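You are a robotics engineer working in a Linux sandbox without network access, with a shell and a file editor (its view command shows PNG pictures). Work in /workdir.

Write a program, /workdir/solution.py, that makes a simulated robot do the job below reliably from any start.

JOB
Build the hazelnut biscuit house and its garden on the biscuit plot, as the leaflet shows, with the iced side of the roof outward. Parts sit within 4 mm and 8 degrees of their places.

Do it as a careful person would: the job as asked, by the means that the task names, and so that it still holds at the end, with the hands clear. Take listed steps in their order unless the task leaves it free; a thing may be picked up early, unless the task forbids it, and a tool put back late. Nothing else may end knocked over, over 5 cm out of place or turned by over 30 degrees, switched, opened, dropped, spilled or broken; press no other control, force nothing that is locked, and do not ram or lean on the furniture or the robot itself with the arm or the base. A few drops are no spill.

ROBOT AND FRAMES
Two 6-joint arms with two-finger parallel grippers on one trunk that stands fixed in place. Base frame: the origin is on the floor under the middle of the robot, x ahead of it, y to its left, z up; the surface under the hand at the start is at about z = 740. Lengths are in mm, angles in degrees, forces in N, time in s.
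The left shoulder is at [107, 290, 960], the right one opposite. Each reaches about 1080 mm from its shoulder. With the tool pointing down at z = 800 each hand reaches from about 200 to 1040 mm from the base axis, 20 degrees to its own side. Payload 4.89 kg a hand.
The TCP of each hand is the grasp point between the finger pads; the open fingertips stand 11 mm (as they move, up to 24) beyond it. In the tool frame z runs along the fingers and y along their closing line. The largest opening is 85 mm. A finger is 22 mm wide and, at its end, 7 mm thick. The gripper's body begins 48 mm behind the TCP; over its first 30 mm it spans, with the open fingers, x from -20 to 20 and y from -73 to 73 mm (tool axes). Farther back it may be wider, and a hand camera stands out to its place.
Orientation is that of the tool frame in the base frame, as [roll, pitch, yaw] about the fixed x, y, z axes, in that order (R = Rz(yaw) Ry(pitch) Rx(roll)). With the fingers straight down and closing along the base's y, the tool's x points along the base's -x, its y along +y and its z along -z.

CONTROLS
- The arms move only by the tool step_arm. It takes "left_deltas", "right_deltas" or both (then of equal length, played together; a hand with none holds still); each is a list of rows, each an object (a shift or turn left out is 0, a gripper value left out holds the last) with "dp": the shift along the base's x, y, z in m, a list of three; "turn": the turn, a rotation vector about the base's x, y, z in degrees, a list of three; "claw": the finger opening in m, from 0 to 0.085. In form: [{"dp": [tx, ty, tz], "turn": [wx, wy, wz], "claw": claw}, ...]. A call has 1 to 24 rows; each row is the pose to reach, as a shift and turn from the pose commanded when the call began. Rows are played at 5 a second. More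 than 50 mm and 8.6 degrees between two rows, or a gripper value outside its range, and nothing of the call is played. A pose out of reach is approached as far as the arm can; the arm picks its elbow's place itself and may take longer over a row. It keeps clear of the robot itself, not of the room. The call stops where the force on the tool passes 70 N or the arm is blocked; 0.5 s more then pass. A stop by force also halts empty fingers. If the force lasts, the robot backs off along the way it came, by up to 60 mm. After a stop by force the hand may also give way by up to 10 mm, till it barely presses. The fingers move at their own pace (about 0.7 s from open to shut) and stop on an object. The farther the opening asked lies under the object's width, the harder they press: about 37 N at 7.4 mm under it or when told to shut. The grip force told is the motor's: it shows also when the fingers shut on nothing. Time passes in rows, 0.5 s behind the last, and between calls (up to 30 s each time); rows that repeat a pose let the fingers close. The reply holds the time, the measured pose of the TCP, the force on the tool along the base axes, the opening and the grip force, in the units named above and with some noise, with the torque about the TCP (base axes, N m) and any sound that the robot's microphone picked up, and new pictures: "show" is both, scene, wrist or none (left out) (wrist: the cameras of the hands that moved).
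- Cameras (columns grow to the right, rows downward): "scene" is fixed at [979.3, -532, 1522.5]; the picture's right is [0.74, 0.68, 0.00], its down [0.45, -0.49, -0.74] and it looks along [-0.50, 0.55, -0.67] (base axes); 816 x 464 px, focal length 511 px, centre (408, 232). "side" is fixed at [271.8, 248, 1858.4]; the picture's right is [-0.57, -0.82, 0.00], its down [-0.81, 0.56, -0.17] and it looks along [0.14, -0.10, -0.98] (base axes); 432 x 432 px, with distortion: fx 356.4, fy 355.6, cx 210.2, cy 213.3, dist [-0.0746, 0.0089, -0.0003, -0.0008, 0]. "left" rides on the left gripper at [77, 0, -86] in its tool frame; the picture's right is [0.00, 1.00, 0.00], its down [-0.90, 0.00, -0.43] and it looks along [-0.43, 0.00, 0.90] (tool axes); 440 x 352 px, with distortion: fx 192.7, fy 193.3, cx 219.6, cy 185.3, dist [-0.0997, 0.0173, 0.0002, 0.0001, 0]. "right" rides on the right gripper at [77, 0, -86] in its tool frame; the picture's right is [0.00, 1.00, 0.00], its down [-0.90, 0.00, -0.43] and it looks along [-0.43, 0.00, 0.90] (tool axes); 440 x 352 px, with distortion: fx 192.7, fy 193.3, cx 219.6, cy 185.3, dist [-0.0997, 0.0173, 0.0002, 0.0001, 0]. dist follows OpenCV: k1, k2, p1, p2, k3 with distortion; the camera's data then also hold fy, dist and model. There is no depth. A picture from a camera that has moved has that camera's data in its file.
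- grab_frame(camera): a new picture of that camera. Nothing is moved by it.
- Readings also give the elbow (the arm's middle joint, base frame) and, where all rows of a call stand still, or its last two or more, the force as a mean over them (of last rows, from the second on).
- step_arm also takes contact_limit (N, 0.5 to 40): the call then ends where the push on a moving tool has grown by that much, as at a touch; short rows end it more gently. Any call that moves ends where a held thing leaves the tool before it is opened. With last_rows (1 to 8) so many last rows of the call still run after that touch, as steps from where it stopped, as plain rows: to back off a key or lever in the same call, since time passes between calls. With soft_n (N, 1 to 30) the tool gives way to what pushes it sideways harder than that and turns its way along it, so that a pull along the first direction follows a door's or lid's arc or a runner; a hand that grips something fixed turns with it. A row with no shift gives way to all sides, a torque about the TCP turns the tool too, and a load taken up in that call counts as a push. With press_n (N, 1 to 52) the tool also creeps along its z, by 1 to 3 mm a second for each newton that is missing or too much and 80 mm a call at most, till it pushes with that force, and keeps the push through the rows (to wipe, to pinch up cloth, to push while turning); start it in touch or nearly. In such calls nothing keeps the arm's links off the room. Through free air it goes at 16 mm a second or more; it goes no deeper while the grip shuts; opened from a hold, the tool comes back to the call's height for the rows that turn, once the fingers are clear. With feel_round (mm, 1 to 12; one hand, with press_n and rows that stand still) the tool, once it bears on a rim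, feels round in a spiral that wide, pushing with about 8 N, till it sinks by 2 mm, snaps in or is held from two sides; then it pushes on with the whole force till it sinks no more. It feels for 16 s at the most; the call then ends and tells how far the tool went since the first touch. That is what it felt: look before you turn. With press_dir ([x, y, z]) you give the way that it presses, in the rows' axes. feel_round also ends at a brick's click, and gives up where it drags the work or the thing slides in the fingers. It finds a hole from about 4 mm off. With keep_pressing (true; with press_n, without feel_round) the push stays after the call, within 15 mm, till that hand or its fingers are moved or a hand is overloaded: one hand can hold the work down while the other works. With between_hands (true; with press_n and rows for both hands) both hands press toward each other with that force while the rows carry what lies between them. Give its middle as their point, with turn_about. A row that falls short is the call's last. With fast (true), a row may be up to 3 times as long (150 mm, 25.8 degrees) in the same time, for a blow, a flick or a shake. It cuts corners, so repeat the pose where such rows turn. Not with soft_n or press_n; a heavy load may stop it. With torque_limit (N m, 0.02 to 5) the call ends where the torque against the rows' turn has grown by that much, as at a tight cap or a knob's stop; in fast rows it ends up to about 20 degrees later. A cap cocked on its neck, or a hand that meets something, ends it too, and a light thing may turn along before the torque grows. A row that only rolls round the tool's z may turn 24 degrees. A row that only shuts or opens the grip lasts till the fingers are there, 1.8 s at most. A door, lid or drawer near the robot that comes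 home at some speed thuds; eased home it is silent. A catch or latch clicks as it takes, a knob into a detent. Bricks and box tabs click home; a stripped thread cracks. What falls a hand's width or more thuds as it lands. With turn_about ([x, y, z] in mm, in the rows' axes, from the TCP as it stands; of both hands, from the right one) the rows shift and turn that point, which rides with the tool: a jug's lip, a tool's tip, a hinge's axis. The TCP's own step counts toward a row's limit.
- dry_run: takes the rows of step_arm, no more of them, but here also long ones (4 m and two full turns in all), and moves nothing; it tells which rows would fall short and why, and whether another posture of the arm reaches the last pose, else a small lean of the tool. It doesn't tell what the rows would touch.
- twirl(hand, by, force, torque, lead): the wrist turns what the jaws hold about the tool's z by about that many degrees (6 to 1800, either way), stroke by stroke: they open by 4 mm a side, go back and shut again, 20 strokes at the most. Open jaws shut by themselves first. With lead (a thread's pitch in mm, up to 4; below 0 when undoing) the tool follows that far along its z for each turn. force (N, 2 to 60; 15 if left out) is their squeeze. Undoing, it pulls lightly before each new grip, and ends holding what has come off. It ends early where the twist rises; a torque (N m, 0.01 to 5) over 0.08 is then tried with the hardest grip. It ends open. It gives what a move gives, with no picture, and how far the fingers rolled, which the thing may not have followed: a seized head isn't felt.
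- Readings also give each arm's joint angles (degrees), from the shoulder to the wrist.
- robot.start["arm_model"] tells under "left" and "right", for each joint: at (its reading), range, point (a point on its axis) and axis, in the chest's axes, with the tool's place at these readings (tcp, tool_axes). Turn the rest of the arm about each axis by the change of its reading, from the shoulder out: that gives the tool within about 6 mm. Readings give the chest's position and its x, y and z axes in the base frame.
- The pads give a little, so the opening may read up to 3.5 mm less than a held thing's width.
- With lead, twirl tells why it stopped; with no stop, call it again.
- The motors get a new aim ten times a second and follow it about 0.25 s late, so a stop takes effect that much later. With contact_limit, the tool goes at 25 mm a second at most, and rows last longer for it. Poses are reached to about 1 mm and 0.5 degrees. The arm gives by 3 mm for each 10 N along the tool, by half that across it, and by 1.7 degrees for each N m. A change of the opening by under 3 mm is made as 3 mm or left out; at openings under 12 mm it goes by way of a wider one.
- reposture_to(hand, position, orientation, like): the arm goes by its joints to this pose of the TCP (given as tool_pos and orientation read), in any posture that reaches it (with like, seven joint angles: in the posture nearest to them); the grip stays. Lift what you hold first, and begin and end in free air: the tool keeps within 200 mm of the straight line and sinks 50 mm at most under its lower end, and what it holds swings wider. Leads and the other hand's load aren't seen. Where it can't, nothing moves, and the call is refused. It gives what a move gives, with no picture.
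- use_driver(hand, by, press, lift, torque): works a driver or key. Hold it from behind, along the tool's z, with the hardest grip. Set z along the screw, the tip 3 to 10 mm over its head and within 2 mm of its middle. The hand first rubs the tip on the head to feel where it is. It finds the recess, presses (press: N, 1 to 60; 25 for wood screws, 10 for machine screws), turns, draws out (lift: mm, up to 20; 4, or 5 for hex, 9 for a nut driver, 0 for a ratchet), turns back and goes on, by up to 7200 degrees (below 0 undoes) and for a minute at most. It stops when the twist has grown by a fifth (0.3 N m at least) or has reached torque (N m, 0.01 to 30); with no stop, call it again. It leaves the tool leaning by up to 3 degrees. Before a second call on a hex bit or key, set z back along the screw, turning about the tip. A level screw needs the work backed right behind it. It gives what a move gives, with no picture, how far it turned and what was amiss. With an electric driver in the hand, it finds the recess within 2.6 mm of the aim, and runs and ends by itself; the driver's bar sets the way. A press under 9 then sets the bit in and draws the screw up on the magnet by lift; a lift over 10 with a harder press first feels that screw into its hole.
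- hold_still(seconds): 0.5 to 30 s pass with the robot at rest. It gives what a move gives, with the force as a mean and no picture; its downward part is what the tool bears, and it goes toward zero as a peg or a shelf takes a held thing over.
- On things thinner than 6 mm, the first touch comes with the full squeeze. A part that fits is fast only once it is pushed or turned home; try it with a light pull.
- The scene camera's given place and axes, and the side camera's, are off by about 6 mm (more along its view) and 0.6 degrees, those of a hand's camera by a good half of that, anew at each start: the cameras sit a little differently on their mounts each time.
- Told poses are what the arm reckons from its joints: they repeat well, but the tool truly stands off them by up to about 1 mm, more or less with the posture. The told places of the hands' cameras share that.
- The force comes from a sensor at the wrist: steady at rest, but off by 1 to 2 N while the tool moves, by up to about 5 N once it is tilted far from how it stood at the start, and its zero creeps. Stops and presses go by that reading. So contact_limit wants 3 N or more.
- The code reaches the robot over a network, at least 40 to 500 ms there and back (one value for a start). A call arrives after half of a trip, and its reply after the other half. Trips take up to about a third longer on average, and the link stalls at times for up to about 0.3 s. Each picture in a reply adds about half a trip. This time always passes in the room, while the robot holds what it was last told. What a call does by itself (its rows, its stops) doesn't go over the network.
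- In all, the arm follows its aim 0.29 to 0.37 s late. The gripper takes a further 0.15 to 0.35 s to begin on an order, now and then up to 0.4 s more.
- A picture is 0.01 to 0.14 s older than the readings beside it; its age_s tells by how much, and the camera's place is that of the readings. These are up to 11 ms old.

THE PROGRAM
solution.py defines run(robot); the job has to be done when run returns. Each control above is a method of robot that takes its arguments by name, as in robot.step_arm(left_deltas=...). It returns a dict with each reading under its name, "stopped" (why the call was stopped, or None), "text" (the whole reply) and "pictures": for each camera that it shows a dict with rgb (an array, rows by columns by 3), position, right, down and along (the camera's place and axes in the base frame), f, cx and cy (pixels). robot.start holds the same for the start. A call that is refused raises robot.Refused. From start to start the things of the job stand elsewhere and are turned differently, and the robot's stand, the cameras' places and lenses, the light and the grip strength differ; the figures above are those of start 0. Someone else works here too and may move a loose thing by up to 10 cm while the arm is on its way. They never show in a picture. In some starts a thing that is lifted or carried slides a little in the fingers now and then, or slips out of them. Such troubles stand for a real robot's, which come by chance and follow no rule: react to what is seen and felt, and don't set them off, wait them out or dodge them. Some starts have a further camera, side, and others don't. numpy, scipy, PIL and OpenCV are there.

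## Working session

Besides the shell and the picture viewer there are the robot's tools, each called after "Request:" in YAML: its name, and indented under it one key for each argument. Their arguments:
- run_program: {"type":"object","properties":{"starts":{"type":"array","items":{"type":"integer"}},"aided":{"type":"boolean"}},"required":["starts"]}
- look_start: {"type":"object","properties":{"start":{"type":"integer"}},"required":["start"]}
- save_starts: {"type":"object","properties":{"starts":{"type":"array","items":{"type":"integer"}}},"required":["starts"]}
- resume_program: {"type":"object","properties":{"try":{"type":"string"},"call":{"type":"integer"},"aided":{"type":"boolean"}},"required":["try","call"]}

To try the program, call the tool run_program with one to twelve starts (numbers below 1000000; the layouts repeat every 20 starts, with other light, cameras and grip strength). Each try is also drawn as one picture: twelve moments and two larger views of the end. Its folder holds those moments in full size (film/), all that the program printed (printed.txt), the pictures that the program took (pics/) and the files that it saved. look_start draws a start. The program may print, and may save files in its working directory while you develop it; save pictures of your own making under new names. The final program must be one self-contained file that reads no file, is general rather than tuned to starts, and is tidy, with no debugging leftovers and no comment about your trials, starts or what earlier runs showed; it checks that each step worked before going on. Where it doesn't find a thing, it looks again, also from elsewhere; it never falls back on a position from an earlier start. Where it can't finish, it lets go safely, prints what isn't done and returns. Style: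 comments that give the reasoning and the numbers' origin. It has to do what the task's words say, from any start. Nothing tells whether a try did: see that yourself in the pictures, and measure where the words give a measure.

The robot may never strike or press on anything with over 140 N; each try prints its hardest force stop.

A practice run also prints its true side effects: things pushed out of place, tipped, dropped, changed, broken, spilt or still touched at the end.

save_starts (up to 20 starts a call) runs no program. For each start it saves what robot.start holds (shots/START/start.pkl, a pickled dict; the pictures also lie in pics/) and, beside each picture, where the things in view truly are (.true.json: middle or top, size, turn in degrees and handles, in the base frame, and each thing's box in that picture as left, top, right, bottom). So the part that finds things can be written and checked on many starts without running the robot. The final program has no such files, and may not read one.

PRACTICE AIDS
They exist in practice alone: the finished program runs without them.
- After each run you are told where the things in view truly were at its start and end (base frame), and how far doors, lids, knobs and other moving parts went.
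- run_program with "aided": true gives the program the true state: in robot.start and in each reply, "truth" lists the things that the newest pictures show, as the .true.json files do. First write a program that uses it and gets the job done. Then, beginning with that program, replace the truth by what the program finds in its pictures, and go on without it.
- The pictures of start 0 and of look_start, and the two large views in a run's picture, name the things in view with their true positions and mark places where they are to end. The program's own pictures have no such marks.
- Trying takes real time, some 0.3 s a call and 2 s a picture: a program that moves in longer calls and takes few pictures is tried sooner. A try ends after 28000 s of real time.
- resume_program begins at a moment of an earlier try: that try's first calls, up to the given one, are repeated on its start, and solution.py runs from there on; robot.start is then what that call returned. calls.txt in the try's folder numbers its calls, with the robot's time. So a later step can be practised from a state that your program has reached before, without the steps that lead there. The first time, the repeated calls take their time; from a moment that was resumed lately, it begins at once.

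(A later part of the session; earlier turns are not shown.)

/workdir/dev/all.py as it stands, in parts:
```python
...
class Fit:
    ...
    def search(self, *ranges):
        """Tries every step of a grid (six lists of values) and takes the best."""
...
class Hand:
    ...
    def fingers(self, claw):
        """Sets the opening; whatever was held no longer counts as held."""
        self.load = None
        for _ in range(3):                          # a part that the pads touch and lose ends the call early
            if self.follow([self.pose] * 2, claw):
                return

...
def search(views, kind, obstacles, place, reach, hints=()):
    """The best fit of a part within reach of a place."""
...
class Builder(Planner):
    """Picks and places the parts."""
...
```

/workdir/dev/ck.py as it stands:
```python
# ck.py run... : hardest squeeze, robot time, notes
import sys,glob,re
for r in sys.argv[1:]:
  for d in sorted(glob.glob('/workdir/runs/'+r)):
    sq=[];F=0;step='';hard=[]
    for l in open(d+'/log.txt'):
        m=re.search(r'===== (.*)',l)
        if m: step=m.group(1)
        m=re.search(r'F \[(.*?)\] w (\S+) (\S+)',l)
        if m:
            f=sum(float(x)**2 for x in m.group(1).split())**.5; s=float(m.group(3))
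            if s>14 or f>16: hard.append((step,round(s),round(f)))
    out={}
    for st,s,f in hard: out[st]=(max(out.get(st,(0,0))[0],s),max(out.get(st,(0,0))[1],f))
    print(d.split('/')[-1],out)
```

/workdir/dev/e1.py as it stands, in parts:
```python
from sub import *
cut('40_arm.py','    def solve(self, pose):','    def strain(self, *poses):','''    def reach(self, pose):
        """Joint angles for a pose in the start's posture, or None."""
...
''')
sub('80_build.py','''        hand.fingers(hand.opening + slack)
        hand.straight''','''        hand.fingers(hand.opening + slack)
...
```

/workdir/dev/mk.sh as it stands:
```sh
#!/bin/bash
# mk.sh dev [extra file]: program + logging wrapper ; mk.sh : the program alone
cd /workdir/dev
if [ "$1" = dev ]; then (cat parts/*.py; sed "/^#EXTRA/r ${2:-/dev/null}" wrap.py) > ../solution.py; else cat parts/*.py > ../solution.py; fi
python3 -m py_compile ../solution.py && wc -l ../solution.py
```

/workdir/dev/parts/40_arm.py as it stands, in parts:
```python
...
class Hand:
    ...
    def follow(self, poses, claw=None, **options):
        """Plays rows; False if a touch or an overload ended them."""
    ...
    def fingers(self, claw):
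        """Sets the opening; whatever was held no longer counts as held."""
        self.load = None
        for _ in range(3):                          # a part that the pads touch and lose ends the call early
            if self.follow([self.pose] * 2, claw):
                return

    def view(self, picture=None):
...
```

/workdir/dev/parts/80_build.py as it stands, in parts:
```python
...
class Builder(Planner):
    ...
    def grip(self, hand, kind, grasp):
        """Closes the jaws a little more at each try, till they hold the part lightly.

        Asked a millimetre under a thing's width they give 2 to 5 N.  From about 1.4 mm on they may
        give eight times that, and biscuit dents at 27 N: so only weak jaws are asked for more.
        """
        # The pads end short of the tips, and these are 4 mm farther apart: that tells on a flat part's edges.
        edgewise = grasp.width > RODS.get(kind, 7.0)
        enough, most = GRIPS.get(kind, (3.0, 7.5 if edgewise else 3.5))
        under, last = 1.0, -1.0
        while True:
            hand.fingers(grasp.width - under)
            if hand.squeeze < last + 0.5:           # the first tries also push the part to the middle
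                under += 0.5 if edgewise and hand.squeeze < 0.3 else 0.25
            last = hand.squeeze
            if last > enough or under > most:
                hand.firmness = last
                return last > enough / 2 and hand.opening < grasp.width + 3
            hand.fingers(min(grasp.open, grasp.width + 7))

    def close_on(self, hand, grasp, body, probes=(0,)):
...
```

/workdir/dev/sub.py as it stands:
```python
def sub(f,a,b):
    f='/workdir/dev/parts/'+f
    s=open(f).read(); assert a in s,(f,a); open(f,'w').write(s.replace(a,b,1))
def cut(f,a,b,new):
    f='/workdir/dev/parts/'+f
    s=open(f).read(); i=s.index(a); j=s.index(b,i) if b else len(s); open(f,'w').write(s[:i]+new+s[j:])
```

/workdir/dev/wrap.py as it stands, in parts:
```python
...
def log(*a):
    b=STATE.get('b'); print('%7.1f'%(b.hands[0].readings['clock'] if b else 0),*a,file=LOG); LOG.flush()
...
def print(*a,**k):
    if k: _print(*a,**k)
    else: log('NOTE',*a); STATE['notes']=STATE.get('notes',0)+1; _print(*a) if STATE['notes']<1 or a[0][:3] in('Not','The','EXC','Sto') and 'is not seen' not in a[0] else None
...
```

```bash
cd /workdir/dev; python notes.py '043*' | cut -c1-260; python ck.py '042*' | cut -c1-330; python - <<'E'
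import re,glob,collections
# finger calls whose opening ends neither at goal nor on the part: look at grip calls with w far above the part's width
n=0;bad=[]
for f in glob.glob('/workdir/runs/04[0-2]_*/log.txt'):
    L=[l for l in open(f) if 'grip/fingers' in l or '=====' in l]
    prev=None;k=0
    for l in open(f):
        if 'grip/fingers' in l:
            m=re.search(r' w (\S+) (\S+)',l); t=float(l.split()[0]); 
            seq=globals().setdefault('seq',[]); seq.append((t,float(m.group(1)),float(m.group(2))))
        elif globals().get('seq'):
            s=seq; seq=[]; n+=1
            cl=s[0::2]
            if max(x[1] for x in cl)-min(x[1] for x in cl)>0.6: bad.append((f.split('/')[-2],s[0][0],[x[1:] for x in s]))
print(n,len(bad))
for b in bad: print(b)
E
```

```text
043_start204 NF F24(z753 y0.9)
618 left fir foot: R0 GONE F41(z776 y0.0)
767 right fir foot: R0 RELOC F59(z775 y0.0)
919 left fir crown: The house and its garden are built
042_start204 {'left wall': (18, 1), 'right wall': (18, 1), 'doorway gable': (20, 1), 'door': (19, 4), 'right roof panel': (19, 2), 'left fir foot': (19, 6), 'right fir foot': (19, 3), 'left fir crown': (19, 1), 'right fir crown': (19, 2), 'left side fence': (19, 1), 'right side fence': (18, 1), 'left front fence': (19, 2), 'righ
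042_start301 {'window gable': (22, 3), 'door': (21, 2), 'left roof panel': (21, 5), 'right roof panel': (21, 3), 'left fir foot': (22, 1), 'right fir foot': (22, 2), 'left fir crown': (22, 2), 'right fir crown': (22, 2), 'right side fence': (22, 2), 'left front fence': (21, 2)}
042_start305 {'left fir crown': (31, 1)}
042_start308 {'left fir foot': (23, 1), 'left fir crown': (24, 1), 'right fir crown': (23, 1), 'left side fence': (21, 1)}
042_start309 {'window gable': (22, 1), 'left fir foot': (23, 1), 'right fir foot': (22, 2), 'left fir crown': (23, 5), 'right fir crown': (23, 2), 'right front fence': (23, 1)}
042_start311 {}
042_start312 {'left wall': (20, 2), 'right wall': (20, 1), 'doorway gable': (21, 1), 'window gable': (21, 1), 'door': (21, 0), 'left fir foot': (21, 2), 'right fir foot': (21, 3), 'left fir crown': (21, 1), 'right fir crown': (22, 3), 'right side fence': (21, 1), 'left front fence': (21, 1), 'right front fence': (22, 4)}
042_start313 {}
042_start314 {}
042_start315 {'window gable': (23, 2), 'door': (24, 1), 'left fir foot': (23, 1)}
042_start319 {}
042_start323 {}
659 8
('040_start212', 987.8, [(60.0, 1.4), (67.6, 0.0), (60.0, 0.1), (66.8, 0.2), (66.4, 0.1), (67.6, 0.1), (59.6, 4.2)])
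('042_start309', 414.7, [(11.1, 0.6), (19.2, 0.0), (11.6, 0.3), (19.2, 0.1), (10.8, 0.8)])
('040_start213', 375.2, [(11.2, 0.7), (19.1, 0.1), (11.7, 0.1), (19.1, 0.0), (10.8, 1.5)])
('042_start312', 394.7, [(55.2, 2.2), (61.9, 0.1), (54.9, 1.4), (61.3, 0.0), (54.9, 2.9), (61.6, 0.1), (54.9, 2.8), (61.6, 0.0), (54.3, 3.5), (54.3, 3.1)])
('040_start211', 406.2, [(11.6, 0.7), (19.7, 0.1), (11.3, 0.6), (18.8, 0.1), (9.6, 5.9)])
('042_start204', 425.0, [(18.1, 1.3), (24.9, 0.0), (18.1, 1.6), (24.9, 0.1), (22.8, 0.0), (24.9, 0.0), (17.3, 0.4)])
('042_start204', 1018.7, [(12.0, 1.4), (18.8, 0.1), (12.0, 1.9), (18.8, 0.1), (12.0, 2.5), (18.8, 0.1), (12.0, 1.8), (18.8, 0.0), (19.2, 1.6), (11.6, 1.8), (19.2, 0.0), (11.6, 1.9), (19.2, 0.0), (11.2, 19.1)])
('041_start235', 429.1, [(7.2, 1.7), (14.0, 0.0), (6.8, 2.8), (14.0, 0.0), (6.8, 2.7), (14.0, 0.1), (6.8, 2.6), (14.0, 0.1), (6.0, 24.1)])
```

```bash
cd /workdir/dev; awk '/===== left fir crown/{f=1} f{print; n++} n>22{exit}' /workdir/runs/042_start305/log.txt | sed -E "s/\[ +/[/g; s/ +/ /g; s/dp \[[^]]*\] //" | grep -v " fit " | cut -c1-150; python - <<'E'
import re,glob,collections
for f in sorted(glob.glob('/workdir/runs/04[0-2]_*/log.txt')):
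    mx=0;first=[]
    for l in open(f):
        m=re.search(r' w (\S+) (\S+)',l)
        if m: mx=max(mx,float(m.group(2)))
    print(f.split('/')[-2][-3:],round(mx),end='; ')
E
```

```text
 486.8 ===== left fir crown
 486.8 #319 r travel/along/follow 16 -> [350. -430.1 1100.5] [179.7 0. 179.8] F [0.1 -0.4 -0.2] w 85.1 0.1 
 492.1 #321 l views/along/follow 15 -> [732. 249.8 881.8] [-179.9 -0.1 89.4] F [-1.1 0. -0.5] w 21.6 0.1 
 495.9 #322 picture 73 left seize/close_views/views/view
 495.9 #324 l views/along/follow 5 -> [821.6 249. 881.1] [-179.9 -0.1 89.4] F [-1.3 -0.4 0.2] w 21.6 0.1 
 497.7 #325 picture 74 left seize/close_views/views/view
 497.7 #326 l travel/along/follow 5 -> [775.6 285.3 857.2] [179.7 0.3 89.3] F [-0.5 0. 0.1] w 21.6 0.0 
 499.6 #327 l close_on/feel/follow 10 {'contact_limit': 4} -> [776.1 285.1 822. ] [-179.9 -0.1 89.4] F [-0.5 -0.5 -0.4] w 21.6 0.0 
 502.2 #328 l grip/fingers/follow 2 -> [776.1 285.2 822. ] [-179.9 -0.1 89.4] F [-0.5 -0.4 -0.3] w 6.4 31.0 
 503.7 #329 l straight/along/follow 5 -> [775.8 284.8 862.1] [-179.9 -0.1 89.4] F [-0.7 -0.3 -1.1] w 5.9 30.8 
 505.3 #330 l bring/along/follow 17 -> [756.8 36.9 911.3] [179.8 -0.2 174.4] F [-0.6 -0.2 -0.2] w 5.9 30.6 
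 509.6 #331 picture 75 left run/work/build/view
 509.6 #332 l insert/feel/follow 24 {'contact_limit': 3} -> [758. 37.6 853.8] [-179.8 0.1 173.8] F [-0.5 -0.3 0.3] w 5.9 31.1 
 515.1 #333 l insert/feel/follow 9 {'contact_limit': 3} -> [758.2 36.8 833.9] [179.9 -0.2 173.8] F [-0.2 0.2 0.5] w 5.9 30.9 stopped in row 9 (left ha
 517.9 #334 l let_go/fingers/follow 2 -> [758.2 36.8 833.9] [179.9 -0.2 173.8] F [0. 0.1 0.3] w 12.8 0.2 
 519.3 #335 l straight/along/follow 6 -> [758.1 37. 873. ] [179.9 -0.2 173.8] F [-0.8 -0.5 -0.9] w 12.8 0.0 
 521.2 #337 l views/along/follow 5 -> [798.1 77.8 893.6] [179.9 -0.2 173.9] F [-0.7 -1. -0.1] w 20.9 0.1 
 522.9 #338 picture 76 left build/close_views/views/view
 522.9 #340 l views/along/follow 6 -> [788. -11.9 893.4] [179.8 -0.2 173.8] F [-0.2 0. -0.1] w 20.9 0.1 
 525.0 #341 picture 77 left build/close_views/views/view
201 20; 205 7; 208 7; 209 6; 211 24; 212 19; 213 13; 214 23; 215 22; 219 28; 200 21; 202 30; 203 7; 204 20; 206 20; 207 24; 210 6; 216 24; 217 8; 218 21; 234 35; 235 25; 204 20; 301 22; 305 31; 308 24; 309 23; 311 8; 312 22; 313 6; 314 6; 315 24; 319 7; 323 6; 
```

```bash
cd /workdir; grep -rIl -i "dent" runs --include=*.txt | head -3; python - <<'E'
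import re,glob,collections
import numpy as np
first=collections.defaultdict(list)
for f in sorted(glob.glob('/workdir/runs/0[3-4]*_*/log.txt')):
    step='';prev=False;hi={};seq=[]
    for l in open(f):
        m=re.search(r'===== (.*)',l)
        if m: step=m.group(1)
        m=re.search(r' w (\S+) (\S+)',l)
        if 'grip/fingers' in l:
            seq.append(float(m.group(2)))
        elif seq:
            if max(seq)>=26: print(f.split('/')[-2],step,seq[0::2],end=' | ')
            if not any(k in step for k in('roll','chim')): first[f].append(seq[0])
            seq=[]
print()
for f,v in first.items():
    if '/04' in f and len(v)>10: print(f.split('/')[-2][-3:],np.round(np.percentile(v,[10,50,90]),1),end='; ')
E
```

```text
035_start39 right fir foot [28.4] | 040_start219 left fir foot [28.0] | 041_start202 left front fence [29.2] | 041_start234 doorway gable [34.2] | 042_start305 left fir crown [31.0] | 
201 [0.2 1.7 3.8]; 205 [3.1 3.9 5.8]; 208 [3.5 4.1 5.2]; 209 [2.7 4.4 5.6]; 211 [2.  3.4 3.9]; 212 [1.  2.  3.8]; 213 [1.4 3.4 4.2]; 214 [1.  2.2 4.6]; 215 [1.1 2.4 3.5]; 219 [3.1 4.2 5.2]; 200 [0.4 1.3 2.5]; 202 [2.9 3.9 5.1]; 203 [3.8 4.8 6.4]; 206 [0.5 1.6 3.8]; 207 [1.5 3.  3.7]; 210 [3.2 4.7 5.8]; 216 [ 0.5  2.6 10.8]; 217 [3.2 4.6 6. ]; 218 [0.8 2.1 3.8]; 234 [3.5 5.1 6.5]; 235 [2.3 3.3 4.2]; 204 [0.2 1.7 2.8]; 301 [0.4 1.8 3. ]; 305 [2.  4.7 6.2]; 308 [ 1.4  2.9 10.9]; 309 [1.9 2.7 3.5]; 311 [4.  4.8 6.1]; 312 [1.2 1.8 3.1]; 313 [2.9 3.5 4.8]; 314 [2.8 3.6 4.9]; 315 [1.1 3.  3.8]; 319 [2.3 4.6 6.1]; 323 [2.8 3.9 4.7]; 
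```

```bash
cd /workdir/dev; cat > ex_grip.py <<'E'
def grip(b,hand,kind,grasp):
    out={}
    hand.fingers(6.1); hand.fingers(14)
    for rep in range(22):
        for under in (0.5,0.6,0.7,0.8,0.9,1.0):
            hand.fingers(7-under); out.setdefault(under,[]).append((round(hand.squeeze,1),hand.opening)); hand.fingers(14)
    for k,v in out.items(): print('RES',k,sorted(x[0] for x in v),collections.Counter(x[1] for x in v).most_common())
    raise Stuck
Builder.grip=grip
E
./mk.sh dev ex_grip.py
```

```text
2636 ../solution.py
```

Request:
run_program:
  starts: [234,305,206]

```text
start 234: the program ran to its end; ended at 508 s after 327 calls; force stops 0; side effects: none; picture: runs/044_start234/film.png
truly, at the start (base frame, mm): biscuit plot middle [548.0, 77.0, 750.0], turned -93.0 degrees; biscuit wall middle [430.0, -212.0, 785.0], turned -89.0 degrees; window gable middle [685.0, -208.0, 808.0], turned -89.0 degrees; roof panel middle [583.0, -210.0, 796.0], turned 68.0 degrees; fir tree foot middle [625.0, 431.0, 775.0], turned -89.0 degrees; fir tree crown middle [676.0, 431.0, 786.0], turned -89.0 degrees; gate post middle [472.0, 459.0, 776.0], turned -89.0 degrees; biscuit wall middle [481.0, -211.0, 785.0], turned -89.0 degrees; doorway gable middle [634.0, -209.0, 808.0], turned -89.0 degrees; roof panel middle [532.0, -210.0, 796.0], turned 68.0 degrees; fir tree foot middle [627.0, 331.0, 775.0], turned -89.0 degrees; fir tree crown middle [678.0, 331.0, 786.0], turned -89.0 degrees; gate post middle [421.0, 458.0, 776.0], turned -89.0 degrees; biscuit fence middle [574.0, 430.0, 768.0], turned -89.0 degrees; biscuit fence middle [576.0, 330.0, 768.0], turned -89.0 degrees; biscuit fence middle [523.0, 429.0, 768.0],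 turned -89.0 degrees
truly, at the end (base frame, mm): biscuit plot middle [548.0, 77.0, 750.0], turned -93.0 degrees; biscuit wall middle [429.0, -211.0, 785.0], turned -90.0 degrees; window gable middle [685.0, -208.0, 808.0], turned -89.0 degrees; roof panel middle [583.0, -210.0, 796.0], turned 67.0 degrees; fir tree foot middle [625.0, 431.0, 775.0], turned -89.0 degrees; fir tree crown middle [676.0, 431.0, 786.0], turned -89.0 degrees; gate post middle [472.0, 459.0, 776.0], turned -89.0 degrees; biscuit wall middle [481.0, -211.0, 785.0], turned -89.0 degrees; doorway gable middle [634.0, -209.0, 808.0], turned -89.0 degrees; roof panel middle [532.0, -210.0, 796.0], turned 67.0 degrees; fir tree foot middle [627.0, 331.0, 775.0], turned -89.0 degrees; fir tree crown middle [678.0, 331.0, 786.0], turned -89.0 degrees; gate post middle [421.0, 458.0, 776.0], turned -89.0 degrees; biscuit fence middle [574.0, 430.0, 768.0], turned -89.0 degrees; biscuit fence middle [576.0, 330.0, 768.0], turned -89.0 degrees; biscuit fence middle [523.0, 429.0, 768.0], turned -89.0 degrees
Not done: left wall, right wall, doorway gable, window gable, door, left roof panel, right roof panel, ridge roll, chimney, left fir foot, right fir foot, left fir crown, right fir crown, left side fence, right side fence, left front fence, right front fence, left gate post, right gate post.

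start 305: the program ran to its end; ended at 455 s after 327 calls; force stops 0; side effects: none; picture: runs/044_start305/film.png
truly, at the start (base frame, mm): biscuit plot middle [687.0, -68.0, 750.0], turned -96.0 degrees; biscuit wall middle [520.0, -381.0, 785.0], turned -86.0 degrees; window gable middle [774.0, -365.0, 808.0], turned -86.0 degrees; roof panel middle [672.0, -371.0, 796.0], turned 71.0 degrees; fir tree foot middle [725.0, 285.0, 775.0], turned -90.0 degrees; fir tree crown middle [776.0, 285.0, 786.0], turned -90.0 degrees; gate post middle [572.0, 315.0, 776.0], turned -90.0 degrees; biscuit wall middle [571.0, -378.0, 785.0], turned -86.0 degrees; doorway gable middle [723.0, -368.0, 808.0], turned -86.0 degrees; roof panel middle [622.0, -374.0, 796.0], turned 71.0 degrees; fir tree foot middle [725.0, 185.0, 775.0], turned -90.0 degrees; fir tree crown middle [776.0, 185.0, 786.0], turned -90.0 degrees; gate post middle [521.0, 315.0, 776.0], turned -90.0 degrees; biscuit fence middle [674.0, 285.0, 768.0], turned -90.0 degrees; biscuit fence middle [674.0, 185.0, 768.0], turned -90.0 degrees; biscuit fence middle [623.0, 285.0, 768.0], turned -90.0 degrees
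truly, at the end (base frame, mm): biscuit plot middle [687.0, -68.0, 750.0], turned -96.0 degrees; biscuit wall middle [519.0, -381.0, 785.0], turned -87.0 degrees; window gable middle [774.0, -365.0, 808.0], turned -86.0 degrees; roof panel middle [672.0, -371.0, 796.0], turned 70.0 degrees; fir tree foot middle [725.0, 285.0, 775.0], turned -90.0 degrees; fir tree crown middle [776.0, 285.0, 786.0], turned -90.0 degrees; gate post middle [572.0, 315.0, 776.0], turned -90.0 degrees; biscuit wall middle [570.0, -378.0, 785.0], turned -86.0 degrees; doorway gable middle [723.0, -368.0, 808.0], turned -86.0 degrees; roof panel middle [621.0, -374.0, 796.0], turned 70.0 degrees; fir tree foot middle [725.0, 185.0, 775.0], turned -90.0 degrees; fir tree crown middle [776.0, 185.0, 786.0], turned -90.0 degrees; gate post middle [521.0, 315.0, 776.0], turned -90.0 degrees; biscuit fence middle [674.0, 285.0, 768.0], turned -90.0 degrees; biscuit fence middle [674.0, 185.0, 768.0], turned -90.0 degrees; biscuit fence middle [623.0, 285.0, 768.0], turned -90.0 degrees
Not done: left wall, right wall, doorway gable, window gable, door, left roof panel, right roof panel, ridge roll, chimney, left fir foot, right fir foot, left fir crown, right fir crown, left side fence, right side fence, left front fence, right front fence, left gate post, right gate post.

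start 206: the program ran to its end; ended at 512 s after 327 calls; force stops 0; side effects: none; picture: runs/044_start206/film.png
truly, at the start (base frame, mm): biscuit plot middle [497.0, 46.0, 750.0], turned -11.0 degrees; biscuit wall middle [371.0, -248.0, 785.0], turned -86.0 degrees; window gable middle [625.0, -231.0, 808.0], turned -86.0 degrees; roof panel middle [524.0, -238.0, 796.0], turned 71.0 degrees; fir tree foot middle [583.0, 387.0, 775.0], turned -94.0 degrees; fir tree crown middle [634.0, 383.0, 786.0], turned -94.0 degrees; gate post middle [432.0, 428.0, 776.0], turned -94.0 degrees; biscuit wall middle [422.0, -245.0, 785.0], turned -86.0 degrees; doorway gable middle [574.0, -234.0, 808.0], turned -86.0 degrees; roof panel middle [473.0, -241.0, 796.0], turned 71.0 degrees; fir tree foot middle [575.0, 287.0, 775.0], turned -94.0 degrees; fir tree crown middle [626.0, 283.0, 786.0], turned -94.0 degrees; gate post middle [382.0, 432.0, 776.0], turned -94.0 degrees; biscuit fence middle [532.0, 391.0, 768.0], turned -94.0 degrees; biscuit fence middle [525.0, 291.0, 768.0], turned -94.0 degrees; biscuit fence middle [481.0, 394.0, 768.0], turned -94.0 degrees
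truly, at the end (base frame, mm): biscuit plot middle [497.0, 46.0, 750.0], turned -11.0 degrees; biscuit wall middle [371.0, -248.0, 785.0], turned -86.0 degrees; window gable middle [625.0, -231.0, 808.0], turned -86.0 degrees; roof panel middle [524.0, -238.0, 796.0], turned 71.0 degrees; fir tree foot middle [583.0, 387.0, 775.0], turned -94.0 degrees; fir tree crown middle [634.0, 383.0, 786.0], turned -94.0 degrees; gate post middle [432.0, 428.0, 776.0], turned -94.0 degrees; biscuit wall middle [422.0, -245.0, 785.0], turned -86.0 degrees; doorway gable middle [574.0, -234.0, 808.0], turned -86.0 degrees; roof panel middle [473.0, -241.0, 796.0], turned 71.0 degrees; fir tree foot middle [575.0, 287.0, 775.0], turned -94.0 degrees; fir tree crown middle [626.0, 283.0, 786.0], turned -94.0 degrees; gate post middle [382.0, 432.0, 776.0], turned -94.0 degrees; biscuit fence middle [532.0, 391.0, 768.0], turned -94.0 degrees; biscuit fence middle [525.0, 291.0, 768.0], turned -94.0 degrees; biscuit fence middle [481.0, 394.0, 768.0], turned -94.0 degrees
Not done: left wall, right wall, doorway gable, window gable, door, left roof panel, right roof panel, ridge roll, chimney, left fir foot, right fir foot, left fir crown, right fir crown, left side fence, right side fence, left front fence, right front fence, left gate post, right gate post.
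```

```bash
cd /workdir/runs; for s in 234 305 206; do grep -h RES 044_start$s/log.txt 044_start$s/printed.txt | sed 's/.*RES//' | sort -u | tr -d ',' ; echo; done
```

```text
 0.5 [0.0 0.0 0.0 0.0 0.0 0.0 0.0 0.1 0.1 0.1 0.1 0.1 0.1 0.1 0.1 0.1 0.1 0.2 4.0 4.3 4.8 5.2] [(7.3 18) (6.8 4)]
 0.6 [0.0 0.0 0.1 0.1 2.0 2.2 2.4 2.4 2.4 2.4 2.5 2.5 2.5 2.6 2.6 2.7 2.7 2.8 2.9 2.9 3.0 3.0] [(6.8 17) (7.3 5)]
 0.7 [0.8 1.1 1.3 1.4 4.0 4.0 4.0 4.2 4.3 4.3 4.4 4.6 4.8 4.9 4.9 5.0 5.0 5.0 5.1 5.1 5.1 5.2] [(6.8 21) (7.3 1)]
 0.8 [3.1 3.9 4.1 4.1 4.8 5.3 5.3 5.4 5.4 5.5 5.5 5.6 5.6 5.6 5.7 5.7 5.8 5.8 5.9 5.9 6.0 6.1] [(6.8 22)]
 0.9 [0.0 0.0 0.1 0.2 4.8 5.0 5.2 5.4 5.4 5.5 5.6 5.7 5.7 5.8 5.9 6.0 6.1 6.2 6.2 6.3 6.4 6.4] [(6.8 18) (7.3 4)]
 1.0 [2.3 2.3 2.7 3.2 5.5 5.8 5.9 5.9 6.1 6.2 6.2 6.3 6.3 6.4 6.4 6.5 6.5 6.5 6.6 6.6 6.7 6.8] [(6.8 22)]

 0.5 [0.0 0.0 0.0 0.0 0.0 0.0 0.0 0.0 0.0 0.0 0.0 0.0 0.0 0.1 0.1 0.1 0.1 0.1 0.1 0.1 0.1 3.4] [(7.3 22)]
 0.6 [1.0 1.0 1.2 1.3 1.3 1.3 1.3 1.3 1.3 1.3 1.4 1.5 1.5 1.5 1.6 1.7 1.8 1.8 1.8 1.9 2.0 4.5] [(6.8 17) (7.3 5)]
 0.7 [2.9 3.1 3.1 3.2 3.2 3.3 3.3 3.3 3.3 3.4 3.5 3.5 3.6 3.6 3.6 3.7 3.8 3.8 3.9 4.0 4.0 4.9] [(6.8 21) (7.3 1)]
 0.8 [3.9 3.9 4.1 4.1 4.2 4.2 4.3 4.3 4.4 4.4 4.4 4.5 4.5 4.5 4.7 4.7 4.7 4.7 4.7 4.8 4.9 5.0] [(6.8 22)]
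 0.9 [4.3 4.5 4.8 4.9 4.9 4.9 4.9 4.9 5.0 5.0 5.0 5.0 5.0 5.1 5.1 5.3 5.4 5.4 5.4 5.5 5.7 5.7] [(6.8 22)]
 1.0 [4.5 4.5 4.8 4.8 4.9 4.9 4.9 5.0 5.0 5.1 5.1 5.1 5.2 5.2 5.2 5.3 5.3 5.3 5.5 5.5 5.5 5.8] [(6.8 19) (7.3 3)]

 0.5 [1.8 2.0 2.2 2.3 2.3 2.3 2.3 2.3 2.4 2.4 2.4 2.4 2.4 2.5 2.5 2.6 2.7 2.7 2.7 2.8 2.8 2.9] [(6.8 22)]
 0.6 [2.0 2.2 2.3 2.3 2.3 2.4 2.4 2.4 2.5 2.6 2.6 2.7 2.7 2.7 2.7 2.8 2.8 2.9 2.9 2.9 3.0 3.0] [(6.8 22)]
 0.7 [2.0 2.1 2.2 2.2 2.3 2.4 2.4 2.4 2.4 2.4 2.4 2.4 2.5 2.5 2.6 2.6 2.6 2.6 2.7 2.7 2.7 2.9] [(6.8 22)]
 0.8 [1.9 1.9 2.0 2.0 2.0 2.0 2.1 2.1 2.2 2.2 2.2 2.3 2.4 2.4 2.4 2.5 2.5 2.6 2.6 2.8 2.9 3.0] [(6.8 22)]
 0.9 [1.7 1.9 1.9 2.0 2.0 2.1 2.1 2.1 2.1 2.3 2.3 2.4 2.4 2.5 2.5 2.5 2.5 2.7 2.8 2.9 3.0 3.0] [(6.8 22)]
 1.0 [1.8 2.1 2.1 2.1 2.2 2.2 2.3 2.3 2.4 2.4 2.5 2.5 2.5 2.5 2.6 2.6 2.7 2.7 2.8 2.8 3.0 3.0] [(6.8 22)]
```

```bash
cd /workdir; python - <<'E'
import re,glob,collections
C=collections.defaultdict(lambda:[0,0])
for f in sorted(glob.glob('/workdir/runs/04[0-2]_*/log.txt')):
    step='';seq=[]
    for l in open(f):
        m=re.search(r'===== (.*)',l)
        if m: step=m.group(1)
        m=re.search(r' w (\S+) (\S+)',l)
        if 'grip/fingers' in l: seq.append((float(m.group(1)),float(m.group(2))))
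        elif seq:
            if not any(k in step for k in('roll','chim')) and seq[0][0]<13:
                under,last=1.0,-1
                for k,(w,s) in enumerate(seq[0::2]):
                    c=C[under,min(k,1)]; c[1]+=1; c[0]+=s>10
                    if s<last+.5: under+=.25
                    last=s
            seq=[]
for k in sorted(C): print(k,C[k])
E
```

```text
(1.0, 0) [17, 586]
(1.0, 1) [0, 401]
(1.25, 1) [58, 217]
(1.5, 1) [58, 124]
(1.75, 1) [22, 50]
(2.0, 1) [11, 15]
```

```bash
cd /workdir/dev; cat > t.py <<'E'
from sub import *
sub('80_build.py','''        under, last = 1.0, -1.0
        while True:
            hand.fingers(grasp.width - under)
''','''        under, last = 1.0, -1.0
        hand.fingers(grasp.width - 0.2)             # this squares the part up; askew it would count as wider
        while True:
            hand.fingers(min(grasp.open, grasp.width + 7))
            hand.fingers(grasp.width - under)
''')
sub('80_build.py','''                return last > enough / 2 and hand.opening < grasp.width + 3
            hand.fingers(min(grasp.open, grasp.width + 7))
''','''                return last > enough / 2 and hand.opening < grasp.width + 3
''')
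sub('40_arm.py','''        for _ in range(3):                          # a part that the pads touch and lose ends the call early
            if self.follow([self.pose] * 2, claw):
                return
''','''        # The gripper may begin late, and a part that the pads touch and lose ends the call early.
        for _ in range(3):
            if self.follow([self.pose] * 2, claw) and (abs(self.opening - min(claw, 85)) < 2.5 or self.squeeze > 2):
                return
''')
E
python t.py; cat extra.py | head -50; ./mk.sh dev
```

```text
# simulated drops
DROP_P=0.85; FIRST=0
_rng=np.random.default_rng(int.from_bytes(os.urandom(4),'little')); SCHED={'t':None,'done':set()}
def _plan_drop(b,step):
    SCHED['t']=None
    if step.name not in SCHED['done']:
        SCHED['done'].add(step.name)
        if _rng.random()<DROP_P: SCHED['t']=_rng.uniform(0.6,7.0)
patch(Builder,'build',before=_plan_drop)
_follow=Hand.follow
def follow(self,poses,claw=None,**options):
    if self.load is None or SCHED['t'] is None or 'let_go' in callers(5): return _follow(self,poses,claw,**options)
    t=len(poses)*.2*(0.4 if options else 1)
    if t<SCHED['t']:
        SCHED['t']-=t; return _follow(self,poses,claw,**options)
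    k=int(SCHED['t']/t*len(poses)); SCHED['t']=None; w=self.opening
    if k>20:
        if not _follow(self,poses[:k-4],claw,**options): return False
        poses=poses[k-4:]; k=4
    rows=self.rows(poses[:k+3]); key=self.side+'_deltas'
    for r in rows[key][max(k-1,0):]: r['claw']=min(w+4,85)/1000
    log('NOTE SIMULATED DROP',callers(4),k,len(poses))
    self.readings.update(self.robot.step_arm(**rows,**options))
    body,self.load=self.held,None
    self.fingers(w+5)
    raise Astray(f"the {body.kind} slipped out of the fingers", body)
Hand.follow=follow
NEEDS={'wall':('doorway gable','window gable','roof','roll'),'doorway gable':('roof','roll'),'window gable':('roof','roll'),'roof':('roll',),'foot':('crown',)}
_work=Builder.work
def work(b):
    for _ in range(2):
        s=b.scene
        try: _work(b)
        except Stuck: pass
        todo=[x for x in STEPS if x not in s.built]
        if not todo: return
        log('NOTE GIVEN UP',todo[0].name); STATE.setdefault('given',[]).append(todo[0].name)
        for x in todo:
            if x is todo[0] or x.kind in NEEDS.get(todo[0].kind,()): STEPS.remove(x)
        for x in s.loose: x.kind='junk '+x.kind if 'junk' not in x.kind else x.kind
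        s.lost.clear(); SCHED['t']=None
        try: b.free_hands()
        except Trouble: pass
        s.lost.clear()
Builder.work=work
2629 ../solution.py
```

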